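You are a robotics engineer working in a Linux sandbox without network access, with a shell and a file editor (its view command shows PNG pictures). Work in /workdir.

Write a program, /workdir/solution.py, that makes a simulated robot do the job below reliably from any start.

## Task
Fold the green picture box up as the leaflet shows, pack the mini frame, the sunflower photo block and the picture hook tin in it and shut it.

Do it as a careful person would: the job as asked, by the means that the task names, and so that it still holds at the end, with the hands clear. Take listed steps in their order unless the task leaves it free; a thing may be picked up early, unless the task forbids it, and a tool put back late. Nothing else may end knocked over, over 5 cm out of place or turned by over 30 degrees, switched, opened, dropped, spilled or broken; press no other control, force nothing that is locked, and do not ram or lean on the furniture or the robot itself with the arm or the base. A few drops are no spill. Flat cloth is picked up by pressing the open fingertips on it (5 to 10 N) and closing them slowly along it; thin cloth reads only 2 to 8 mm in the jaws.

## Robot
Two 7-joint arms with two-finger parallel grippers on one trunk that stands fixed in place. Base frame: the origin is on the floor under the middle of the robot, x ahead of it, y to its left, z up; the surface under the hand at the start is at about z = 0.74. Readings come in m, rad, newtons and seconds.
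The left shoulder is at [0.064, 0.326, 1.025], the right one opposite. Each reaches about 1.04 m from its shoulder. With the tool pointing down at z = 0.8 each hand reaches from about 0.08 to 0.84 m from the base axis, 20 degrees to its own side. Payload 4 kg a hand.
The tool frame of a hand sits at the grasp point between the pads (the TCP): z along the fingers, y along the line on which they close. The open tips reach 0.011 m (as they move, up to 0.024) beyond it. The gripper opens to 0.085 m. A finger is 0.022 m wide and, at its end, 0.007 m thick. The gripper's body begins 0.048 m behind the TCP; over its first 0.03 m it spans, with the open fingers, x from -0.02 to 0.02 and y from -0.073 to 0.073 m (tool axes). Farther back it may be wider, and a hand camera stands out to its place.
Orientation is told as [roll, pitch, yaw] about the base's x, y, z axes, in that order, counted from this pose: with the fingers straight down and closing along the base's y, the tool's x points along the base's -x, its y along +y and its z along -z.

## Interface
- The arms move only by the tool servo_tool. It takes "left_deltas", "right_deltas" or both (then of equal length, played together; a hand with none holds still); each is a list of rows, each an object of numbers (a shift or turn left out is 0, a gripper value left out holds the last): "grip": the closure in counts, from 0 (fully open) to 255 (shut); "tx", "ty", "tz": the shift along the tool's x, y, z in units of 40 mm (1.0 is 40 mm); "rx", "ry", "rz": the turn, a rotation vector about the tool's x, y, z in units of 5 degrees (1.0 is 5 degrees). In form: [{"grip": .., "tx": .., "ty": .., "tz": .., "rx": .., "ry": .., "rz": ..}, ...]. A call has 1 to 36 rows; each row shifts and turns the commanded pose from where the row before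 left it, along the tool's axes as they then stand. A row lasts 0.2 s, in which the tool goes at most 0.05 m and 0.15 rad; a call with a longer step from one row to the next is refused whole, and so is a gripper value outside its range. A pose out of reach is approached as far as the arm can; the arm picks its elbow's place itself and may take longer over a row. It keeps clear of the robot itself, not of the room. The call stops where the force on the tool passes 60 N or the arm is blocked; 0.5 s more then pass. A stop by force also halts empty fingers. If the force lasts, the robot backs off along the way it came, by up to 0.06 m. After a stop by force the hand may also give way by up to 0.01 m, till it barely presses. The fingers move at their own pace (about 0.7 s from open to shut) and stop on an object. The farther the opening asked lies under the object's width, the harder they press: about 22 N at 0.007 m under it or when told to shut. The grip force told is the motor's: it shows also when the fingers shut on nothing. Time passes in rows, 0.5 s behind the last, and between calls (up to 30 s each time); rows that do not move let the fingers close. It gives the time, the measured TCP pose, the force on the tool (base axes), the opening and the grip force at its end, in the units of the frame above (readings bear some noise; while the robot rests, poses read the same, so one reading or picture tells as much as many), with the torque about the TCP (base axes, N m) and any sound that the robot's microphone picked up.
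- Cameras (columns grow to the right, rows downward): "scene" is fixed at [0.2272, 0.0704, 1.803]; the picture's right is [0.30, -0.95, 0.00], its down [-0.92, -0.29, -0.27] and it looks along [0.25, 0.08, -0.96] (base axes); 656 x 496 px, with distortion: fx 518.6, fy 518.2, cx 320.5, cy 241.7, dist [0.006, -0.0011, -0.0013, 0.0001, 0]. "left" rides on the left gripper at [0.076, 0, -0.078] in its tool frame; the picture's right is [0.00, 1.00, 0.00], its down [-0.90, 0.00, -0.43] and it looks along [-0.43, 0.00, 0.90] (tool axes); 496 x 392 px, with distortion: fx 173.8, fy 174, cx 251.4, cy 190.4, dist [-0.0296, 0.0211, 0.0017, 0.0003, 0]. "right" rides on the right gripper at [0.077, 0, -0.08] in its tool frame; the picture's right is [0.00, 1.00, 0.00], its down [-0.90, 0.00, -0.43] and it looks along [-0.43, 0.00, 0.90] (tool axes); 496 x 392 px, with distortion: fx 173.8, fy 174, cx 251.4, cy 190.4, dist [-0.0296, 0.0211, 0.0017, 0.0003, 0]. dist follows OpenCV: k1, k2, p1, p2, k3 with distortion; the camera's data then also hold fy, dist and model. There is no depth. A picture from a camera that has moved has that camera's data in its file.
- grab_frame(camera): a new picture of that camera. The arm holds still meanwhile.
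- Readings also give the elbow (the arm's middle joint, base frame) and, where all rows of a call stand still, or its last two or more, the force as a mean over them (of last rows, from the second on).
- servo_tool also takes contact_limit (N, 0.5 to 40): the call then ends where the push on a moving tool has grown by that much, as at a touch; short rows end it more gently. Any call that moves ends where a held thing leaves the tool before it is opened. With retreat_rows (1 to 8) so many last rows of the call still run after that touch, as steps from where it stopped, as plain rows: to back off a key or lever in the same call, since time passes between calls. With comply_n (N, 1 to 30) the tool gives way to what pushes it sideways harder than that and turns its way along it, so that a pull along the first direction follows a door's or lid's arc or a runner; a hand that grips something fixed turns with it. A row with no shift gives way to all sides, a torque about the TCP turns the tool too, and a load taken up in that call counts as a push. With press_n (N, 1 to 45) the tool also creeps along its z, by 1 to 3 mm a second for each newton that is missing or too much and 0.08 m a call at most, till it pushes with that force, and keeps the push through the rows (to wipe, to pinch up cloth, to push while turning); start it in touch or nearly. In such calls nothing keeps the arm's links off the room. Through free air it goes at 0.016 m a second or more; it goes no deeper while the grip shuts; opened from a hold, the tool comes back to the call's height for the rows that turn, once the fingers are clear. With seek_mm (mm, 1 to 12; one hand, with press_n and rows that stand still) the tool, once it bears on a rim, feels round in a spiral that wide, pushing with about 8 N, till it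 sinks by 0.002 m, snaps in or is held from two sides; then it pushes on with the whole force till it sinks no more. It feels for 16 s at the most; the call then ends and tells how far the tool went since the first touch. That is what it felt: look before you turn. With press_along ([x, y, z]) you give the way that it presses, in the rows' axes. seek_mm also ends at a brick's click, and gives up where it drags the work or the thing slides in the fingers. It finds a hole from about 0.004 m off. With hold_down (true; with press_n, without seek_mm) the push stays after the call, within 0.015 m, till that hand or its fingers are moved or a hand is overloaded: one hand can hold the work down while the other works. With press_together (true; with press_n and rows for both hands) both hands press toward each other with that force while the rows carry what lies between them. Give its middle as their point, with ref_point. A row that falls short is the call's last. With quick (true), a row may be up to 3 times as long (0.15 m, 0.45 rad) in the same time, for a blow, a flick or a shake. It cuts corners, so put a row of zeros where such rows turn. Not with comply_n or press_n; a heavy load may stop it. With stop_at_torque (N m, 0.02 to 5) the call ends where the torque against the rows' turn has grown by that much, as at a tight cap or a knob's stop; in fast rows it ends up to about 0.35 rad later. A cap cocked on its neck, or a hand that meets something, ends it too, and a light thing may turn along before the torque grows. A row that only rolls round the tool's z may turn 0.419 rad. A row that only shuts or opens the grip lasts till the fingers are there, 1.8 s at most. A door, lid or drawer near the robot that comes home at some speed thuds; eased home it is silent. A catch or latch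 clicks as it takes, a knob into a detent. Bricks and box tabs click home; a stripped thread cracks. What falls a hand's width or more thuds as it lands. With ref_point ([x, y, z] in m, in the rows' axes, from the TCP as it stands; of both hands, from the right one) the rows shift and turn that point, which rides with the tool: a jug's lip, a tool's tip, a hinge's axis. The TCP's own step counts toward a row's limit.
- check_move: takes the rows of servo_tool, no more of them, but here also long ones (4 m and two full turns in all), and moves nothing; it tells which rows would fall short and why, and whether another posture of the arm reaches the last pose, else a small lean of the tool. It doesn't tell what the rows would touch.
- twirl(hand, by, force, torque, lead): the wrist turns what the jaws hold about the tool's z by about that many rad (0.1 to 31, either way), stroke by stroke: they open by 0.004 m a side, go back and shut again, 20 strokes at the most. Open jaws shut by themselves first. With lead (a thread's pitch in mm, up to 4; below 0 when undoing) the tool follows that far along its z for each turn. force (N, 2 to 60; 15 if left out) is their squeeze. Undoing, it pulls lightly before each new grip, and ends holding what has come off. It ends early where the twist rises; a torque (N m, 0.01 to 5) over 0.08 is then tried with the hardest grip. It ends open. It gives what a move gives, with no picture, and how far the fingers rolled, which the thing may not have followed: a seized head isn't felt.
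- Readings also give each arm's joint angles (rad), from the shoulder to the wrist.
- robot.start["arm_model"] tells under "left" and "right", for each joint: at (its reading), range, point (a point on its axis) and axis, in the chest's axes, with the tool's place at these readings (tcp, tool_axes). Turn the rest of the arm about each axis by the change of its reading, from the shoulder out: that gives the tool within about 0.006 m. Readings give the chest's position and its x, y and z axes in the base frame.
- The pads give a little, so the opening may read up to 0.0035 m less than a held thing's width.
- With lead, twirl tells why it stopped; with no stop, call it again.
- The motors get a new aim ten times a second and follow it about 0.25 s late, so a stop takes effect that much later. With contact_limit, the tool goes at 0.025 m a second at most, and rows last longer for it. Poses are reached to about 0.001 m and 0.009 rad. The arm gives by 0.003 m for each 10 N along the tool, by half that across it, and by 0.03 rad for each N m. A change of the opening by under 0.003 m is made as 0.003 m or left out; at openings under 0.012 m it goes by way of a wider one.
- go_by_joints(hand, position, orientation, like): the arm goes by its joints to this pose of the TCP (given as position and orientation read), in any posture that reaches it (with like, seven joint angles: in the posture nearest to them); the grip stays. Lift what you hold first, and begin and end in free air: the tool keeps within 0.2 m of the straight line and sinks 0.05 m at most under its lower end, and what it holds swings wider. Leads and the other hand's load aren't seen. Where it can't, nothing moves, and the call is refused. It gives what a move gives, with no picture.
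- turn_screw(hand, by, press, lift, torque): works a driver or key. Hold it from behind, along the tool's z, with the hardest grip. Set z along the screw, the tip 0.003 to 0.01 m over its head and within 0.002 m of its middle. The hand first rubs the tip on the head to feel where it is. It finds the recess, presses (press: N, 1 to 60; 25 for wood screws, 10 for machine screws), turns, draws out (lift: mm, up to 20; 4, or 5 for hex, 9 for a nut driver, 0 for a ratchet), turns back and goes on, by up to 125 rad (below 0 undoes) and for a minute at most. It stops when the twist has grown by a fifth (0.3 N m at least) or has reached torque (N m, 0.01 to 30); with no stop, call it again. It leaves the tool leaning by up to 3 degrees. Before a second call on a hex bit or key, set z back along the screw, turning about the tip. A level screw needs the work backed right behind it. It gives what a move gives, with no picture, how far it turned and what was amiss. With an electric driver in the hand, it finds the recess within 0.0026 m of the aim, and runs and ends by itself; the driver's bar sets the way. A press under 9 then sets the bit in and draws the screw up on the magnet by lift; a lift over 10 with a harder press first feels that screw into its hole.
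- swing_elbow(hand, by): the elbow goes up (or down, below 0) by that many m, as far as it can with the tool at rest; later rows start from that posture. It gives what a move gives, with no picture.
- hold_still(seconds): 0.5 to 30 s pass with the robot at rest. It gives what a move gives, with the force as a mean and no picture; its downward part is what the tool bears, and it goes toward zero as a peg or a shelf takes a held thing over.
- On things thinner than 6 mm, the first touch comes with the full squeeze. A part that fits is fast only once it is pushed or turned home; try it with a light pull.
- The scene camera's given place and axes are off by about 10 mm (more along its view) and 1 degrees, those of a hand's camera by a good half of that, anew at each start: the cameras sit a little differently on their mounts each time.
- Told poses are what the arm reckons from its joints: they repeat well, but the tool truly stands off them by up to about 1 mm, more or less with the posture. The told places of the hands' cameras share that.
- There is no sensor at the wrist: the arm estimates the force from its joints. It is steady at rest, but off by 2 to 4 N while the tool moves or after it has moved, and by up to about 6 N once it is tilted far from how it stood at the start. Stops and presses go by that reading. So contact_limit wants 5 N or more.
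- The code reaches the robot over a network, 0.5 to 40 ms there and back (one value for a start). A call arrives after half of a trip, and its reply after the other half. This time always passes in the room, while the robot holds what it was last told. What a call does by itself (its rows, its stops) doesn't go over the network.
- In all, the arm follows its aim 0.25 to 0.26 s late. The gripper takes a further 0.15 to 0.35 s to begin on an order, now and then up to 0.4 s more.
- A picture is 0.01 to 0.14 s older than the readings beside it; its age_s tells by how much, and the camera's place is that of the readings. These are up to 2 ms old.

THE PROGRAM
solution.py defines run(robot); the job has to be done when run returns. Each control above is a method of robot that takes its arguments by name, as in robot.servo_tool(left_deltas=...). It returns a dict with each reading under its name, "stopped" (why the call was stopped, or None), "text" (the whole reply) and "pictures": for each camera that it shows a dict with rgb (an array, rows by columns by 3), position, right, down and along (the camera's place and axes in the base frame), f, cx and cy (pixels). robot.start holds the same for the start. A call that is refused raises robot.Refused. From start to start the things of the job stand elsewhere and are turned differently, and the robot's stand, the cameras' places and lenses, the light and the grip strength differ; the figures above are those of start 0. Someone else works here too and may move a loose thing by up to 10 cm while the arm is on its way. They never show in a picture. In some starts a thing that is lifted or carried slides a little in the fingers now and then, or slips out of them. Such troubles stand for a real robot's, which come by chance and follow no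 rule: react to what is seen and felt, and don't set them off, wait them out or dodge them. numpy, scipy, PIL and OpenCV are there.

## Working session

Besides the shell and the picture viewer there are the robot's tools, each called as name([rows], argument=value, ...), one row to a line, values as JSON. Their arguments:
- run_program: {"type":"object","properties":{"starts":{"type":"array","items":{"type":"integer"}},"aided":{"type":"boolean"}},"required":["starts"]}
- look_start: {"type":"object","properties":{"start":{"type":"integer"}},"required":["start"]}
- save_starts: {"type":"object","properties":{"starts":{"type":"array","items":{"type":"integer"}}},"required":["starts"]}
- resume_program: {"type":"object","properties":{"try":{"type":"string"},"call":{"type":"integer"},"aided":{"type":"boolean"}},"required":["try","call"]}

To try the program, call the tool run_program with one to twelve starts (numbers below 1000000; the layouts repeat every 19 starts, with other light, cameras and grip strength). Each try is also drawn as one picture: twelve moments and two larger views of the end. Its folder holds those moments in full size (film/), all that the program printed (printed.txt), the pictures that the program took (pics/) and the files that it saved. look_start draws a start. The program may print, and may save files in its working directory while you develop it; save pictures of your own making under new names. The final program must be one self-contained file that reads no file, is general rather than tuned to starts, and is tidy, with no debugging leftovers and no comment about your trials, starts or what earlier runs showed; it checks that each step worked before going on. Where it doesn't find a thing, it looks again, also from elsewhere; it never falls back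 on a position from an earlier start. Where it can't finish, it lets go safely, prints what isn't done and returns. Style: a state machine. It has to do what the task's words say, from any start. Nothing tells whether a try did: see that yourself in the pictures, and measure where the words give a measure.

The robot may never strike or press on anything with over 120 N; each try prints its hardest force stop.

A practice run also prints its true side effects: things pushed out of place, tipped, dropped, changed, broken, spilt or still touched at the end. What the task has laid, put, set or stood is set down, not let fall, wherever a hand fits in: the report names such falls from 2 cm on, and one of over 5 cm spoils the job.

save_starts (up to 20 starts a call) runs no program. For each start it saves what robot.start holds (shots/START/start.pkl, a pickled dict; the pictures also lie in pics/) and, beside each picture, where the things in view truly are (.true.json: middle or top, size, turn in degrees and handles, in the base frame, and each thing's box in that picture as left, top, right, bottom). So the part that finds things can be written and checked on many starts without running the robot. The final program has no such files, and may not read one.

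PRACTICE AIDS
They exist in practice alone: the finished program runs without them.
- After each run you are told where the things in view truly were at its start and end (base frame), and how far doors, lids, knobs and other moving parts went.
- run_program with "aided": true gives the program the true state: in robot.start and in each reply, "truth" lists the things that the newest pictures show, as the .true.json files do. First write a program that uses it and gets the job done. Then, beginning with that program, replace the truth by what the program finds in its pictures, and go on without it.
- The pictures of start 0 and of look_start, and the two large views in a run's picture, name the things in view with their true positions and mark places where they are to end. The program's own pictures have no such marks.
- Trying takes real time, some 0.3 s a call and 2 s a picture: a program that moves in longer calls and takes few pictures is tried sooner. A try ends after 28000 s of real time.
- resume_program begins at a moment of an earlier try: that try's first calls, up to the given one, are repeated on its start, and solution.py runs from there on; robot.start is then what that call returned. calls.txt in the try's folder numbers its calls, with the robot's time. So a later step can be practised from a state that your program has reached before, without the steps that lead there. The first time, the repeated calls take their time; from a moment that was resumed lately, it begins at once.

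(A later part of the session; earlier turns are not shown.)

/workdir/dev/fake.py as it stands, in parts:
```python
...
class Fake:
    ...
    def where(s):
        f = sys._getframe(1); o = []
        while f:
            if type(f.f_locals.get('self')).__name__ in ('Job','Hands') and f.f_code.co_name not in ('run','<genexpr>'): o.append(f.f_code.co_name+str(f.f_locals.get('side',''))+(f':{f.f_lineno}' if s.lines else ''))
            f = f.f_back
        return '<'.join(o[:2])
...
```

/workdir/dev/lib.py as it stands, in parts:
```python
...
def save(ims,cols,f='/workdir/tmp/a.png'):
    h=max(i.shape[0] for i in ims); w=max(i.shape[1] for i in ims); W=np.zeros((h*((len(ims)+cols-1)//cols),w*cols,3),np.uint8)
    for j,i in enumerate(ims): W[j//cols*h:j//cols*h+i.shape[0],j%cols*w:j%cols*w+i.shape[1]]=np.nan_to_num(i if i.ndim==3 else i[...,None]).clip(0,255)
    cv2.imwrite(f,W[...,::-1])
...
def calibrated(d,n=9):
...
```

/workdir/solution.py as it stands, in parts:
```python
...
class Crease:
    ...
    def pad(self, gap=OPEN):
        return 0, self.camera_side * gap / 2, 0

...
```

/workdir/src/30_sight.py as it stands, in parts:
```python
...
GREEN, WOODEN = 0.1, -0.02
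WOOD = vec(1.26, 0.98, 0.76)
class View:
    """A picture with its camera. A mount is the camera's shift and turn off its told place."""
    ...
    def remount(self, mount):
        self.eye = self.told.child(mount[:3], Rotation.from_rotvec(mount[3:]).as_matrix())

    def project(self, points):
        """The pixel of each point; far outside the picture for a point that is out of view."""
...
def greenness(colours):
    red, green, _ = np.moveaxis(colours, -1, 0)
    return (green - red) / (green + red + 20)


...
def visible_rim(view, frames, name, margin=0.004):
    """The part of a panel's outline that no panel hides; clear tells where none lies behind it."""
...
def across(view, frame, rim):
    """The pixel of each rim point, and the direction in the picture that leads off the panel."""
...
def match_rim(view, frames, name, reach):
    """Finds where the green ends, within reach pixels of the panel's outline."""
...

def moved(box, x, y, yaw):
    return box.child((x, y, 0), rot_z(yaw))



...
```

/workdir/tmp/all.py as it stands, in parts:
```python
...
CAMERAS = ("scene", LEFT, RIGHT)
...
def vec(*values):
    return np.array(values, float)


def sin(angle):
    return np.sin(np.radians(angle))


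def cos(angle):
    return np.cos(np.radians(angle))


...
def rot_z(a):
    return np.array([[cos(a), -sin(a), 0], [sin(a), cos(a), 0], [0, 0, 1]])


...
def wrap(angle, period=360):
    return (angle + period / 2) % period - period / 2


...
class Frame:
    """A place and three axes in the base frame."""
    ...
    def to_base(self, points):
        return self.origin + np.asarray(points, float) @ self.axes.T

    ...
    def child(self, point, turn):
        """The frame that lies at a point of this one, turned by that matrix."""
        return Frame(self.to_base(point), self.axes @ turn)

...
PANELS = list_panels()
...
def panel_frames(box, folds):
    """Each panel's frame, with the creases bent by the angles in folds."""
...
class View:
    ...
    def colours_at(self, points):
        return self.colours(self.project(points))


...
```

View /workdir/tmp/a.png

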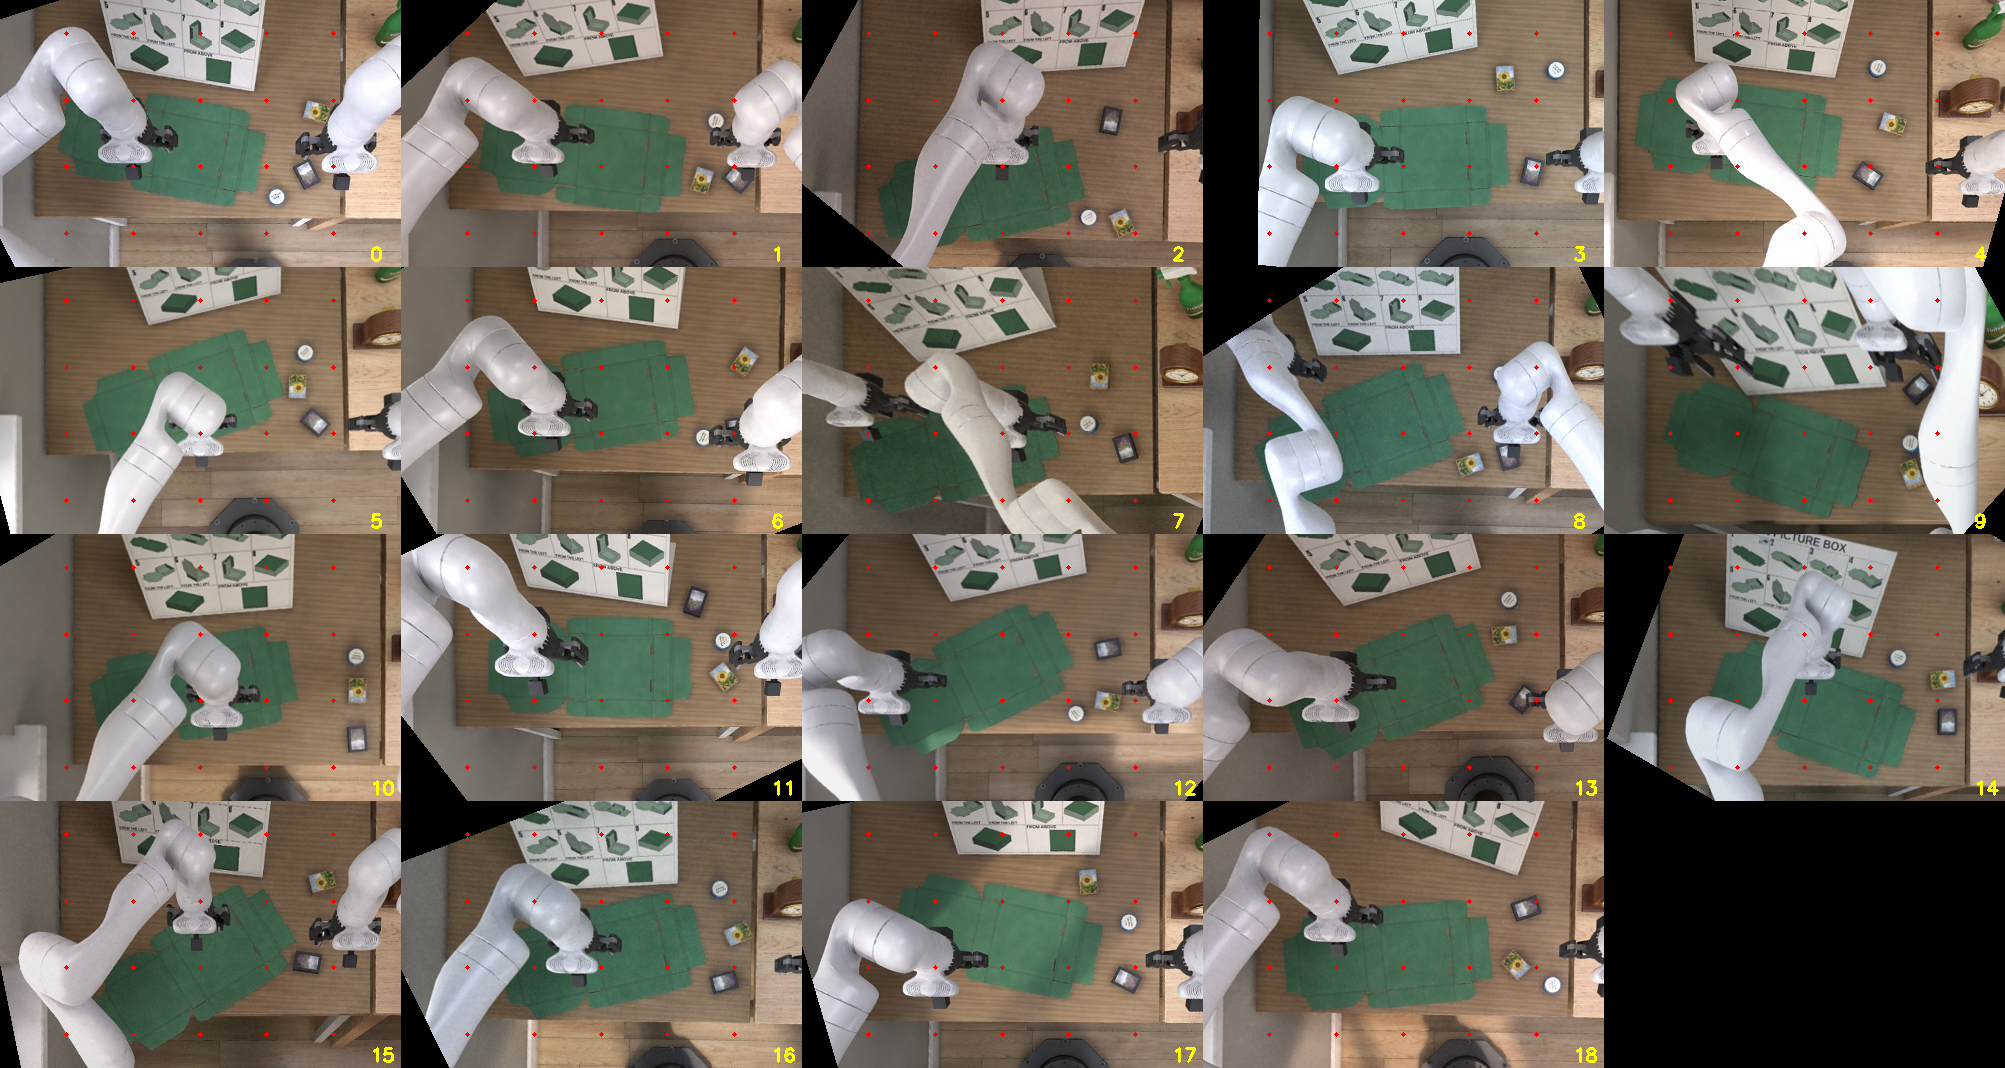

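```bash
cd /workdir && cat > tmp/crops.py <<'E'
exec(open('dev/lib.py').read())
ims=[]
for d in sorted(glob.glob('runs/053_*')):
    S,b,V,P=calibrated(d); T={}
    for p in P: T.update(p[4])
    for n in ('mini frame','sunflower photo block','picture hook tin'):
        t=T[n]; F=Frame((*t['centre'][:2],.756),rot_z(t['yaw'])); X,Y=np.meshgrid(np.arange(-.05,.05,.001),np.arange(.06,-.06,-.001)); G=F.to_base(np.stack([X,Y,0*X],-1))
        ims+=[V[i].colours_at(G) for i in (0,2,6,7,8)]
save(ims,15)
E
python3 tmp/crops.py; python3 tmp/scan.py D "(.42,.48,.56)" "(.05,.12,.22)" "(-15,0,15)"
```

```text
0.42 0.05 -15 ymax 0.55 arms 0.087 
0.42 0.05 0 ymax 0.61 arms 0.087 
0.42 0.05 15 ymax 0.62 arms 0.087 
0.42 0.12 -15 ymax 0.58 arms 0.087 
0.42 0.12 0 ymax 0.62 arms 0.087 
0.42 0.12 15 ymax 0.65 arms 0.087 
0.42 0.22 -15 ymax 0.68 arms 0.087 
0.42 0.22 0 ymax 0.69 arms 0.087 
0.42 0.22 15 ymax 0.68 arms 0.087 
0.48 0.05 -15 ymax 0.54 arms 0.087 
0.48 0.05 0 ymax 0.59 arms 0.087 
0.48 0.05 15 ymax 0.63 arms 0.087 
0.48 0.12 -15 ymax 0.58 arms 0.087 
0.48 0.12 0 ymax 0.61 arms 0.087 
0.48 0.12 15 ymax 0.64 arms 0.087 
0.48 0.22 -15 ymax 0.68 arms 0.087 
0.48 0.22 0 ymax 0.69 arms 0.087 
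0.48 0.22 15 ymax 0.68 arms 0.087 
0.56 0.05 -15 ymax 0.52 arms 0.087 
0.56 0.05 0 ymax 0.57 arms 0.087 
0.56 0.05 15 ymax 0.62 arms 0.087 
0.56 0.12 -15 ymax 0.58 arms 0.087 
0.56 0.12 0 ymax 0.59 arms 0.087 
0.56 0.12 15 ymax 0.63 arms 0.087 
0.56 0.22 -15 ymax 0.68 arms 0.087 
0.56 0.22 0 ymax 0.69 arms 0.087 
0.56 0.22 15 ymax 0.68 arms 0.087 
```

View /workdir/tmp/a.png

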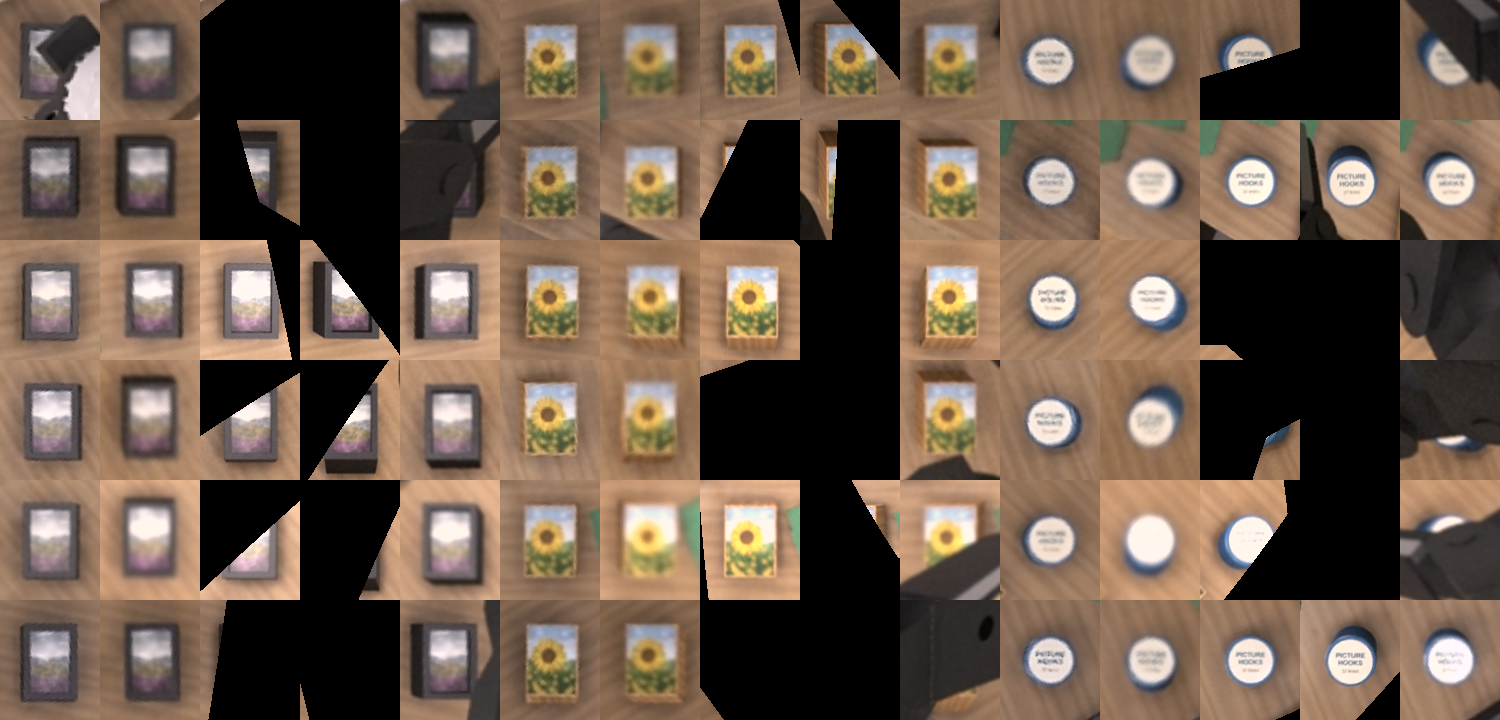

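```bash
cd /workdir && python3 - <<'E'
import pickle,glob
for r in ('030','041','042','043','044','045','046','048'):
    for d in glob.glob(f'runs/{r}_*'):
        try: P=pickle.load(open(d+'/pics.pkl','rb'))
        except Exception as e: print(d,e); continue
        print(d,[(p[0],p[1][0]) for p in P])
L=pickle.load(open('runs/045_start0/log.pkl','rb')); print(max(e[1]['left_elbow'][1] for e in L))
E
```

```text
runs/030_start0 [(4, 'r'), (13, 'r')]
runs/041_start0 [(15, 'r'), (20, 'r')]
runs/042_start0 []
runs/043_start0 [(12, 'r'), (17, 'r'), (25, 'r'), (30, 'r'), (37, 'r'), (44, 'r'), (50, 'r')]
runs/044_start0 [(7, 'l'), (14, 'l'), (24, 'l'), (29, 's'), (30, 'l')]
runs/045_start0 [(12, 'l'), (22, 'l'), (27, 's'), (28, 'l')]
runs/046_start0 [(7, 'r'), (24, 'r'), (49, 'l')]
runs/048_start0 [(15, 'l'), (28, 'l')]
0.5249
```

```bash
cd /workdir && python3 - <<'E'
exec(open('dev/lib.py').read())
ims=[]
for r,ns in (('046',(24,49)),('048',(15,28)),('030',(13,)),('041',(15,20)),('043',(12,17,50)),('045',(27,28))):
    P=pickle.load(open(f'runs/{r}_start0/pics.pkl','rb'))
    for p in P:
        if p[0] in ns: ims.append(cv2.resize(p[3]['rgb'],(496,392)))
save(ims,4)
E
```

```text
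(no output)
```

View /workdir/tmp/a.png

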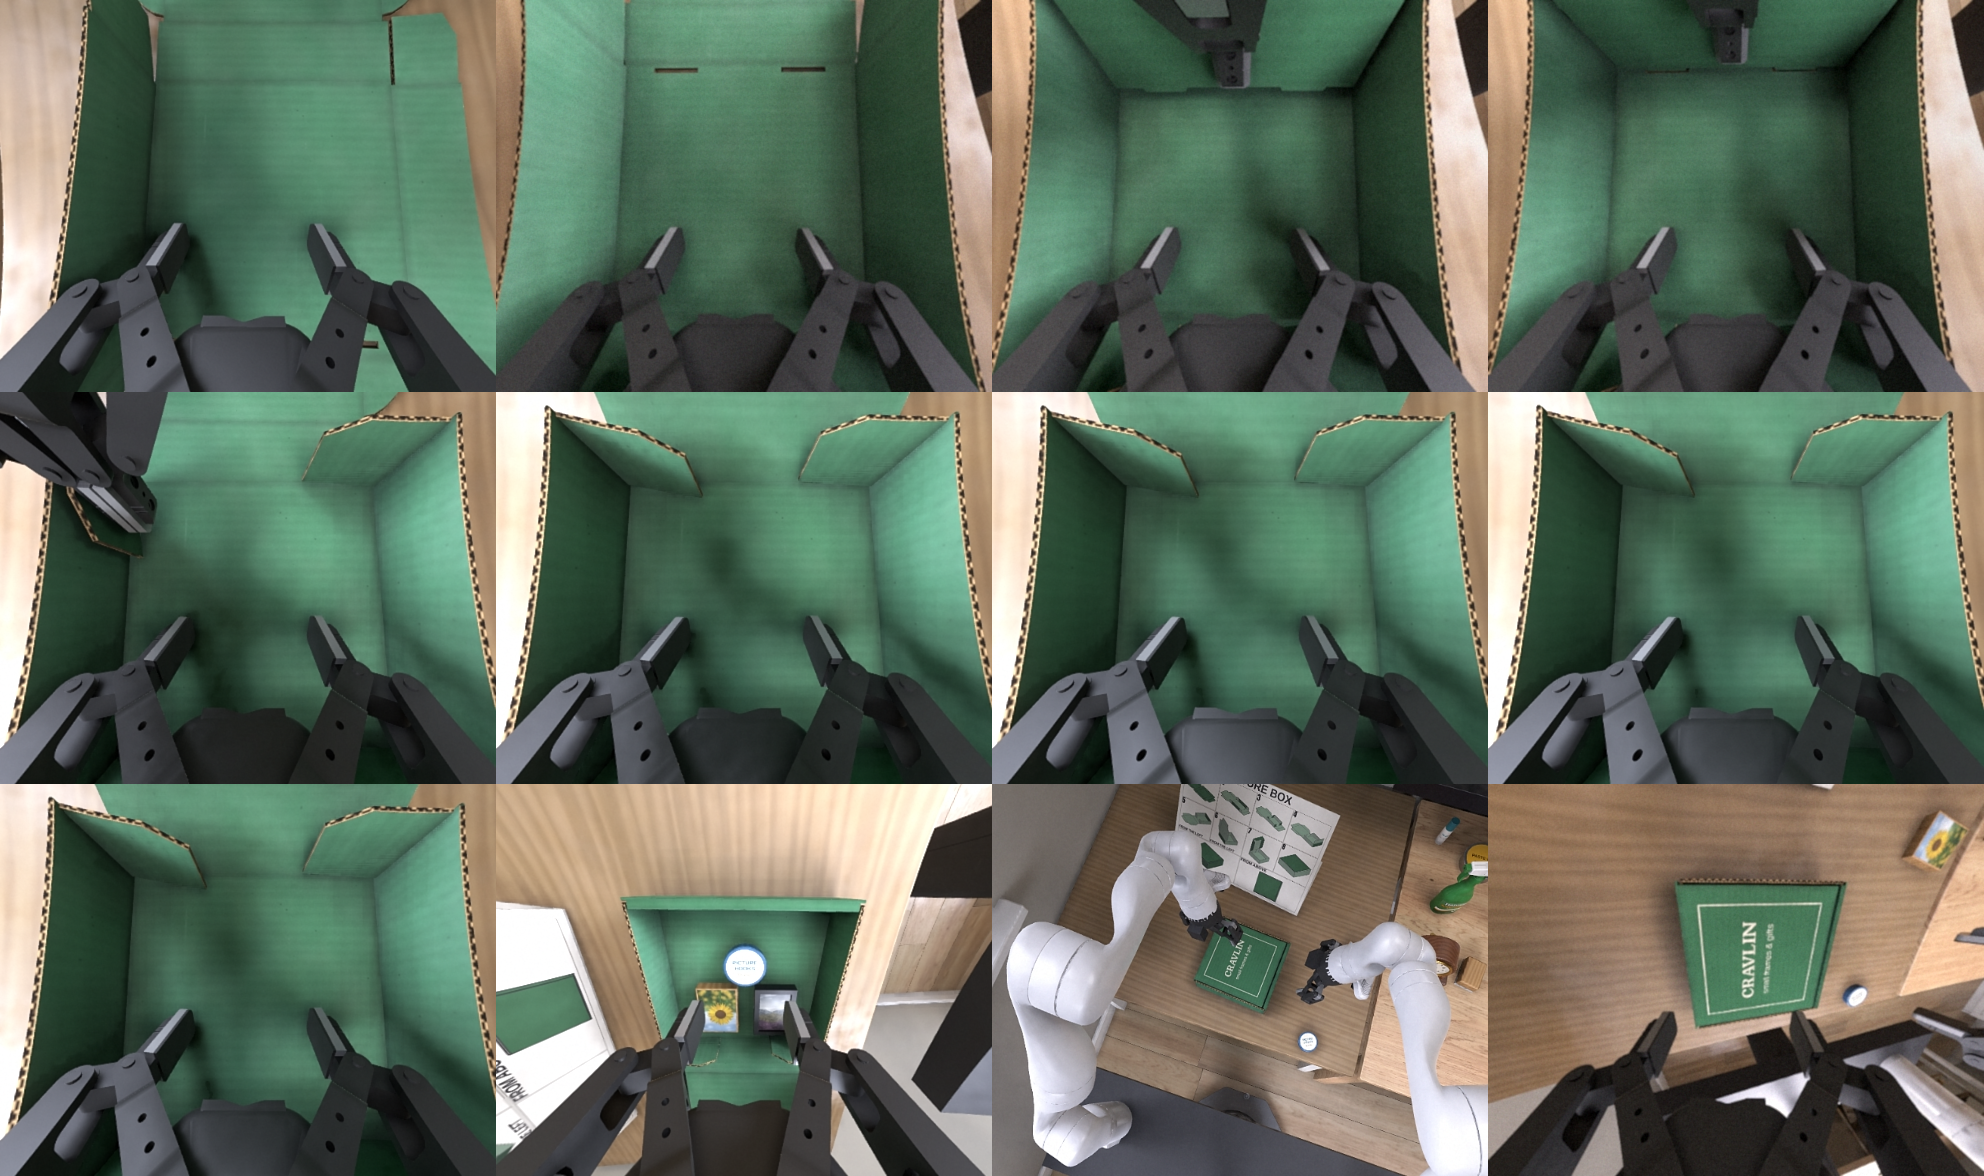

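```bash
cd /workdir && python3 - <<'E'
import re
s=open('src/30_sight.py').read()
s=s[:s.index('def moved(box')]
s+='''def edge_evidence(view, frames, name):
    """At how many points of the panel's outline the green ends, be it only for the cut edge."""
    rim = visible_rim(view, frames, name)
    pixels, directions = across(view, frames[name], rim)
    distances = np.linalg.norm(frames[name].to_base(rim.points) - view.eye.origin, axis=1, keepdims=True)
    slack = directions * (2 + 0.0015 * view.picture["f"] / distances)
    green = greenness(view.colours(pixels[:, None] + np.linspace(-1, 1, 9)[:, None] * slack[:, None]))
    return np.nansum(np.clip((green[:, 0] - green.min(axis=1) - 0.06) / 0.12, 0, 1) * (green[:, 0] > GREEN))


def moved(box, x, y, yaw):
    return box.child((x, y, 0), rot_z(yaw))


def search_box(views, box, folds, reach, turn):
    """The box's rough place, within reach and turn of the given one, and how much of it shows."""
    frames = panel_frames(box, folds)
    shifts = 0.014 * np.arange(-(reach // 0.014), reach // 0.014 + 1)
    shifts = np.stack(np.meshgrid(shifts, shifts, [0]), axis=-1).reshape(-1, 1, 3)
    probes = []
    for view in views:
        rims = [visible_rim(view, frames, name, 0.012) for name in PANELS]
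        pair = [np.vstack([frames[rim.name].to_base(rim.points + off * rim.normals)[rim.clear] for rim in rims])[::4]
                for off in (-0.012, 0.012)]
        probes.append((view, *map(box.to_local, pair)))
    found = []
    for yaw in range(-turn, turn + 1, 4):
        turned = moved(box, 0, 0, yaw)
        hits = np.hstack([(greenness(view.colours_at(turned.to_base(inner) + shifts)) > GREEN)
                          & (greenness(view.colours_at(turned.to_base(outer) + shifts)) < WOODEN)
                          for view, inner, outer in probes]).mean(axis=1)
        if yaw == 0:
            hits[len(hits) // 2] *= 1.1
        found.append((Frame(turned.origin + shifts[hits.argmax(), 0], turned.axes), hits.max()))
    return max(found, key=lambda entry: entry[1])


def best_folds(views, box, choices, names):
    """The choice of fold angles whose outlines of the named panels show best, and that score."""
    scores = []
    for folds in choices:
        frames = panel_frames(box, folds)
        scores.append(sum(edge_evidence(view, frames, name) for view in views for name in names))
    scores = np.convolve(np.pad(scores, 1, "edge"), (0.25, 0.5, 0.25), "valid")
    return choices[scores.argmax()], scores.max()


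class Sight:
    """Takes pictures, knows how each camera is off, and fits the box's model to what they show."""

    def __init__(self, arms):
        self.arms = arms
        self.mounts = {camera: np.zeros(6) for camera in CAMERAS}
        self.balances = {camera: np.ones(3) for camera in CAMERAS}

    def view(self, camera, picture):
        return View(camera, picture, self.mounts[camera], self.balances[camera])

    def look(self, *cameras):
        return [self.view(camera, self.arms.picture(camera)) for camera in cameras]

    def balance(self, views, blank):
        """Takes each camera's colour cast out, by the wood round the flat box."""
        ring = blank.to_base([(x, y, 0) for x in (-0.16, 0.16) for y in np.arange(-0.2, 0.4, 0.005)]
                             + [(x, y, 0) for y in (-0.225, 0.4) for x in np.arange(-0.15, 0.15, 0.005)])
        for camera in CAMERAS:
            colours = np.vstack([view.colours_at(ring) for view in views if view.camera == camera])
            wood = colours[greenness(colours) < 2 * WOODEN]
            if len(wood) > 20:
                self.balances[camera] *= WOOD / np.median(wood / wood.mean(axis=1, keepdims=True), axis=0)
        return [self.view(view.camera, view.picture) for view in views]

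    def fit(self, views, box, folds, names=tuple(PANELS), calibrate=False):
        """The box's place at which the named panels fit best. To calibrate, the mounts are fitted too."""
        cameras = CAMERAS if calibrate else ()
        spread = np.ravel([np.repeat((0.012, 0.02) if camera == "scene" else (0.006, 0.012), 3) for camera in cameras])

        def misses(values):
            self.mounts.update(zip(cameras, values[3:].reshape(-1, 6)))
            for view in views:
                view.remount(self.mounts[view.camera])
            frames = panel_frames(moved(box, *values[:3]), folds)
            off = [np.sum((view.project(frames[name].to_base(points)) - pixels) * directions, axis=1)
                   for view, name, points, pixels, directions in matches if len(points)]
            return np.concatenate([*off, values[:3] / (0.01, 0.01, 3), values[3:] / spread / 2])

        for reach in (16, 8, 4, 2):
            matches = [match_rim(view, panel_frames(box, folds), name, reach) for view in views for name in names]
            start = np.r_[0, 0, 0, np.ravel([self.mounts[camera] for camera in cameras])]
            values = least_squares(misses, start, loss="soft_l1", f_scale=reach / 6, x_scale="jac").x
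            misses(values)
            box = moved(box, *values[:3])
        return box
'''
open('src/30_sight.py','w').write(s)
E
cat > src/32_things.py <<'E'


# ---------------------------------------------------------------- the things to pack

# A sketch of the top is painted patch over patch, in mm from its middle: an oblong is given by
# its half width and the y of its two ends, a disc by its radius and the y of its middle.
Thing = namedtuple("Thing", "width length round berth sketch")
THING_HEIGHT = 0.016
THINGS = {
    "mini frame": Thing(0.054, 0.076, False, (-0.038, 0.04), (
        ((27, -38, 38), (70, 62, 64)), ((19, -30, 30), (125, 92, 110)),
        ((19, -11, 30), (160, 145, 135)), ((19, 11, 30), (215, 205, 205)))),
    "sunflower photo block": Thing(0.052, 0.072, False, (0.037, 0.04), (
        ((26, -36, 36), (195, 145, 95)), ((24, -34, 34), (115, 125, 55)), ((24, -4, 34), (195, 195, 205)),
        ((19, 3), (215, 175, 50)), ((7, 3), (115, 75, 40)))),
    "picture hook tin": Thing(0.051, 0.051, True, (0, -0.032), (
        ((25.5, 0), (75, 90, 120)), ((22, 0), (230, 220, 210)), ((14, -3, 12), (190, 185, 185)))),
}


def paint(thing, yaw, cell):
    """The thing's sketch on a grid along the base's x and y, and which cells it covers."""
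    half = int(thing.length * 0.62 / cell)
    x, y = 1000 * cell * np.mgrid[-half:half + 1, -half:half + 1]
    x, y = x * cos(yaw) + y * sin(yaw), y * cos(yaw) - x * sin(yaw)
    picture, covers = np.zeros((*x.shape, 3)) + thing.sketch[0][1], []
    for (size, *ends), colour in thing.sketch:
        inside = size - np.hypot(x, y - ends[0]) if len(ends) == 1 else np.min([size - abs(x), y - ends[0], ends[1] - y], axis=0)
        covers.append(np.clip(0.5 + inside / 2.5, 0, 1))
        picture += covers[-1][..., None] * (colour - picture)
    return picture, np.float32(covers[0])


def contrasts(colours):
    """Brightness, redness and yellowness, on a scale that the light does not change."""
    red, green, blue = np.log(np.moveaxis(colours, -1, 0) + 20)
    return np.float32([(red + green + blue) / 3, 2 * (red - green), red / 2 + green / 2 - blue])


def match_thing(view, thing, middle, reach, cell, yaws):
    """Where near the middle the view is most like the thing's top, and how like (1 at most)."""
    x, y = cell * np.mgrid[-(reach // cell):reach // cell + 1, -(reach // cell):reach // cell + 1]
    grid = middle + np.stack([x, y, 0 * x], axis=-1)
    colours = view.colours_at(grid + vec(0, 0, THING_HEIGHT))
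    unseen, layers = np.float32(np.isnan(colours[..., 0])), contrasts(np.nan_to_num(colours))
    found = []
    for yaw in yaws:
        picture, weights = paint(thing, yaw, cell)
        weights /= weights.sum()
        sketch = contrasts(picture)
        sketch -= np.sum(sketch * weights, axis=(1, 2), keepdims=True)
        product = sum(cv2.filter2D(layer, -1, part * weights) for layer, part in zip(layers, sketch))
        variance = (cv2.filter2D(np.sum(layers ** 2, axis=0), -1, weights)
                    - sum(cv2.filter2D(layer, -1, weights) ** 2 for layer in layers))
        likeness = 2 * product / (variance + np.sum(sketch ** 2 * weights)) * (cv2.filter2D(unseen, -1, weights) < 0.01)
        found.append((Frame(grid.reshape(-1, 3)[likeness.argmax()], rot_z(yaw)), likeness.max()))
    return max(found, key=lambda entry: entry[1])


def find_thing(views, thing, middle, reach):
    """The frame under the thing, with x across its width; None if no view shows it there."""
    found = []
    for view in views:
        place, _ = match_thing(view, thing, middle, reach + 0.05, 0.0025, range(0, 360, 45 if thing.round else 12))
        found.append(match_thing(view, thing, place.origin, 0.06, 0.001, place.yaw + np.arange(-10, 11, 2)))
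    place, likeness = max(found, key=lambda entry: entry[1])
    return place if likeness > 0.7 else None
E
cat > tmp/things.py <<'E'
exec(open('dev/lib.py').read())
for d in sorted(glob.glob('runs/053_*')):
    S,b,V,P=calibrated(d); T={}
    for p in P: T.update(p[4])
    for n,th in THINGS.items():
        t=T[n]; o=''; t0=time.time()
        for i in (0,1,2,6,8):
            p,_=match_thing(V[i],th,vec(.58,-.08,.74),.4,.0025,range(0,360,45 if th.round else 12)); p,l=match_thing(V[i],th,p.origin,.06,.001,p.yaw+np.arange(-10,11,2))
            e=np.linalg.norm(p.origin[:2]-t['centre'][:2])*1000
            o+=f' | {l:.2f} '+(f'{e:.1f} {wrap(p.yaw-t["yaw"]):.0f}' if e<20 else 'X')
        print(d[-1],n[:4],o,round(time.time()-t0,1))
E
python3 tmp/things.py
```

```text
1 mini  | 0.64 X | 0.52 X | 0.85 1.1 0 | 0.53 X | 0.88 1.4 0 10.3
1 sunf  | 0.75 1.0 -1 | 0.40 X | 0.72 2.5 -1 | 0.77 0.0 1 | 0.76 0.0 1 10.2
1 pict  | 0.84 0.7 5 | 0.36 X | 0.73 0.5 5 | 0.47 X | 0.52 X 3.5
2 mini  | 0.88 1.6 0 | 0.54 X | 0.88 3.6 0 | 0.60 X | 0.63 X 10.9
2 sunf  | 0.74 2.0 -1 | 0.38 X | 0.72 3.0 -1 | 0.31 X | 0.77 2.5 -1 9.7
2 pict  | 0.84 1.8 4 | 0.37 X | 0.72 1.8 4 | 0.91 1.8 4 | 0.81 1.8 4 3.5
3 mini  | 0.89 2.0 -1 | 0.51 X | 0.88 2.7 1 | 0.75 1.4 5 | 0.85 1.8 -1 10.7
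3 sunf  | 0.76 1.0 -0 | 0.38 X | 0.74 1.0 -2 | 0.77 1.4 -0 | 0.77 1.0 -0 10.4
3 pict  | 0.88 3.0 0 | 0.36 X | 0.80 3.0 4 | 0.48 X | 0.53 X 3.4
4 mini  | 0.90 2.5 0 | 0.49 X | 0.87 0.0 0 | 0.55 X | 0.85 5.1 0 10.1
4 sunf  | 0.75 2.0 0 | 0.42 X | 0.72 3.0 0 | 0.36 X | 0.76 2.0 0 10.3
4 pict  | 0.84 2.2 13 | 0.34 X | 0.68 2.1 13 | 0.42 X | 0.53 X 3.2
5 mini  | 0.88 0.5 0 | 0.49 X | 0.86 2.5 0 | 0.53 X | 0.86 2.7 0 10.0
5 sunf  | 0.76 2.1 -1 | 0.38 X | 0.67 1.6 -1 | 0.72 1.6 -1 | 0.62 3.0 -1 9.1
5 pict  | 0.82 1.1 1 | 0.38 X | 0.59 1.8 38 | 0.46 X | 0.55 X 3.2
6 mini  | 0.89 2.5 -0 | 0.46 X | 0.87 2.2 2 | 0.60 X | 0.87 2.2 -0 9.8
6 sunf  | 0.76 1.1 -1 | 0.38 X | 0.76 1.5 -1 | 0.41 X | 0.42 X 9.9
6 pict  | 0.84 0.5 15 | 0.31 X | 0.76 0.7 -10 | 0.91 0.7 15 | 0.78 0.5 15 3.2
```

```bash
cd /workdir && cat > tmp/crops2.py <<'E'
exec(open('dev/lib.py').read())
C={n:[] for n in THINGS}
for d in sorted(glob.glob('runs/053_*')):
    S,b,V,P=calibrated(d); T={}
    for p in P: T.update(p[4])
    for n,th in THINGS.items():
        t=T[n]
        for i in (0,6,8):
            p,l=match_thing(V[i],th,vec(*t['centre'][:2],.74),.06,.001,t['yaw']+np.arange(-2,3,2))
            if l>.7:
                h=int(th.length*.62/.001); x,y=.001*np.mgrid[-h:h+1,-h:h+1]; C[n].append(V[i].colours_at(p.to_base(np.stack([x,y,0*x+.016],-1))))
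ims=[]
for n,th in THINGS.items():
    m=np.nanmedian(C[n],0); pic,w=paint(th,0,.001)
    for sh,c in th.sketch: print(n,sh,m[(np.abs(pic-c).max(-1)<12)&(w>.6)].mean(0).round())
    ims+=[cv2.resize(np.rot90(a),None,fx=3,fy=3) for a in (m,pic*w[...,None])]
save(ims,6)
E
python3 tmp/crops2.py
```

```text
mini frame (27, -38, 38) [86. 78. 80.]
mini frame (19, -30, 30) [144. 121. 129.]
mini frame (19, -11, 30) [193. 180. 173.]
mini frame (19, 11, 30) [212. 201. 204.]
sunflower photo block (26, -36, 36) [163. 136. 112.]
sunflower photo block (24, -34, 34) [127. 118.  73.]
sunflower photo block (24, -4, 34) [185. 186. 197.]
sunflower photo block (19, 3) [206. 172. 100.]
sunflower photo block (7, 3) [137. 101.  60.]
picture hook tin (25.5, 0) [110. 115. 126.]
picture hook tin (22, 0) [247. 230. 218.]
picture hook tin (14, -3, 12) [209. 198. 193.]
```

View /workdir/tmp/a.png

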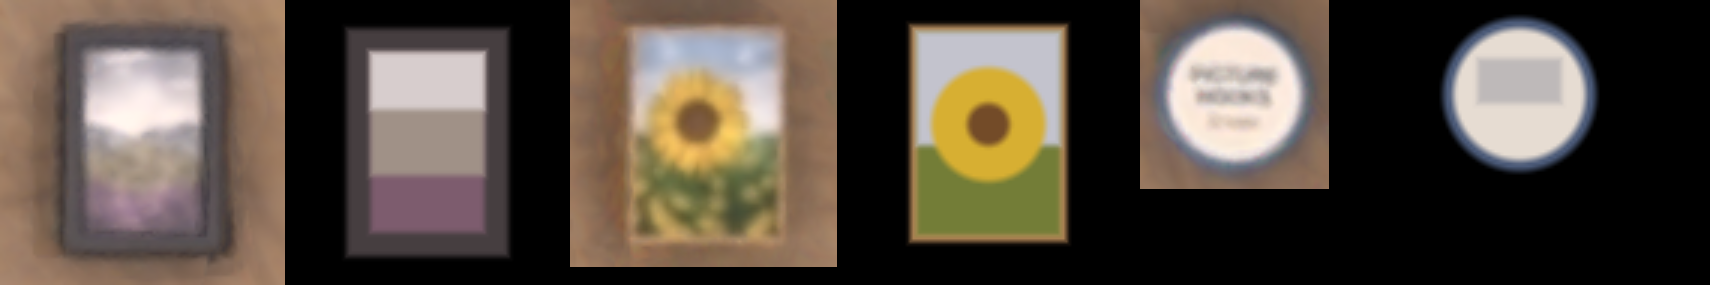

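```bash
cd /workdir && python3 - <<'E'
s=open('src/32_things.py').read()
a=s.index('# A sketch'); b=s.index('def contrasts')
s=s[:a]+'''# A berth is the thing's place in the box. A sketch of its top is painted patch over patch, in
# mm from its middle: an oblong as (half width, lowest y, highest y), a disc as (radius, middle).
Thing = namedtuple("Thing", "width length round berth sketch")
THING_HEIGHT = 0.016
THINGS = {
    "mini frame": Thing(0.054, 0.076, False, (-0.038, 0.04), (
        ((27, -38, 38), (80, 72, 75)), ((19, -30, 30), (140, 115, 127)),
        ((19, -13, 30), (175, 160, 152)), ((19, 4, 30), (222, 210, 212)))),
    "sunflower photo block": Thing(0.052, 0.072, False, (0.037, 0.04), (
        ((26, -36, 36), (175, 138, 105)), ((24, -34, 34), (122, 116, 68)), ((24, 0, 34), (185, 186, 200)),
        ((16, (-3, 4)), (222, 178, 80)), ((7, (-3, 4)), (132, 96, 58)))),
    "picture hook tin": Thing(0.051, 0.051, True, (0, -0.032), (
        ((25.5, (0, 0)), (95, 105, 122)), ((22, (0, 0)), (247, 230, 218)), ((14, -3, 12), (209, 198, 193)))),
}


def paint(thing, yaw, cell):
    """The thing's sketch on a grid along the base's x and y, and which cells it covers."""
    half = int(thing.length * 0.62 / cell)
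    x, y = 1000 * cell * np.mgrid[-half:half + 1, -half:half + 1]
    x, y = x * cos(yaw) + y * sin(yaw), y * cos(yaw) - x * sin(yaw)
    picture, covers = np.zeros((*x.shape, 3)) + thing.sketch[0][1], []
    for (size, *where), colour in thing.sketch:
        if len(where) == 1:
            depth = size - np.hypot(x - where[0][0], y - where[0][1])
        else:
            depth = np.min([size - abs(x), y - where[0], where[1] - y], axis=0)
        covers.append(np.clip(0.5 + depth / 2.5, 0, 1))
        picture += covers[-1][..., None] * (colour - picture)
    return picture, np.float32(covers[0])


'''+s[b:]
s=s.replace('''contrasts(np.nan_to_num(colours))
''','''contrasts(cv2.GaussianBlur(np.nan_to_num(colours), (0, 0), 0.001 / cell))
''').replace("    unseen, layers = np.float32(np.isnan(colours[..., 0])), contrasts","    unseen = np.float32(np.isnan(colours[..., 0]))\n    layers = contrasts")
s=s.replace("0.0025, range(0, 360, 45 if thing.round else 12)","0.003, range(0, 360, 90 if thing.round else 15)")
open('src/32_things.py','w').write(s)
E
sed -i 's/.0025,range(0,360,45 if th.round else 12)/.003,range(0,360,90 if th.round else 15)/' tmp/things.py; python3 tmp/things.py
```

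```text
1 mini  | 0.66 X | 0.54 X | 0.88 0.0 1 | 0.54 X | 0.91 2.0 -1 7.1
1 sunf  | 0.89 0.0 0 | 0.52 X | 0.88 1.4 -2 | 0.91 0.0 0 | 0.90 1.0 0 7.4
1 pict  | 0.87 1.4 5 | 0.39 X | 0.78 1.0 5 | 0.50 X | 0.56 X 1.9
2 mini  | 0.92 2.0 -1 | 0.56 X | 0.91 3.6 -1 | 0.62 X | 0.64 X 7.8
2 sunf  | 0.89 2.2 -1 | 0.51 X | 0.89 2.2 -2 | 0.44 X | 0.91 3.6 -1 7.7
2 pict  | 0.87 1.4 -21 | 0.41 X | 0.77 1.4 -21 | 0.90 1.4 -21 | 0.84 2.2 -21 2.0
3 mini  | 0.94 1.0 0 | 0.51 X | 0.90 3.0 0 | 0.82 1.0 5 | 0.89 1.4 0 7.8
3 sunf  | 0.90 2.0 0 | 0.51 X | 0.89 2.0 -2 | 0.90 2.2 0 | 0.90 2.0 0 8.1
3 pict  | 0.89 3.2 33 | 0.40 X | 0.82 3.2 33 | 0.57 X | 0.57 X 1.8
4 mini  | 0.94 2.0 0 | 0.53 X | 0.90 1.0 0 | 0.57 X | 0.90 4.0 0 7.1
4 sunf  | 0.90 1.4 -1 | 0.55 X | 0.88 2.2 -1 | 0.53 X | 0.90 2.2 -1 7.2
4 pict  | 0.87 1.4 13 | 0.37 X | 0.73 2.0 13 | 0.44 X | 0.58 X 1.9
5 mini  | 0.93 1.0 -1 | 0.53 X | 0.88 2.0 -1 | 0.57 X | 0.90 2.2 -1 7.8
5 sunf  | 0.91 1.4 -1 | 0.51 X | 0.85 1.0 -1 | 0.87 1.4 -1 | 0.69 1.4 -1 7.9
5 pict  | 0.85 1.0 38 | 0.42 X | 0.63 1.4 38 | 0.48 X | 0.59 X 1.8
6 mini  | 0.93 2.0 1 | 0.49 X | 0.90 2.2 1 | 0.63 X | 0.90 2.2 1 7.7
6 sunf  | 0.90 2.0 -1 | 0.54 X | 0.90 1.0 -1 | 0.55 X | 0.58 X 8.0
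6 pict  | 0.88 0.0 15 | 0.36 X | 0.81 1.4 15 | 0.93 1.0 15 | 0.82 0.0 15 2.0
```

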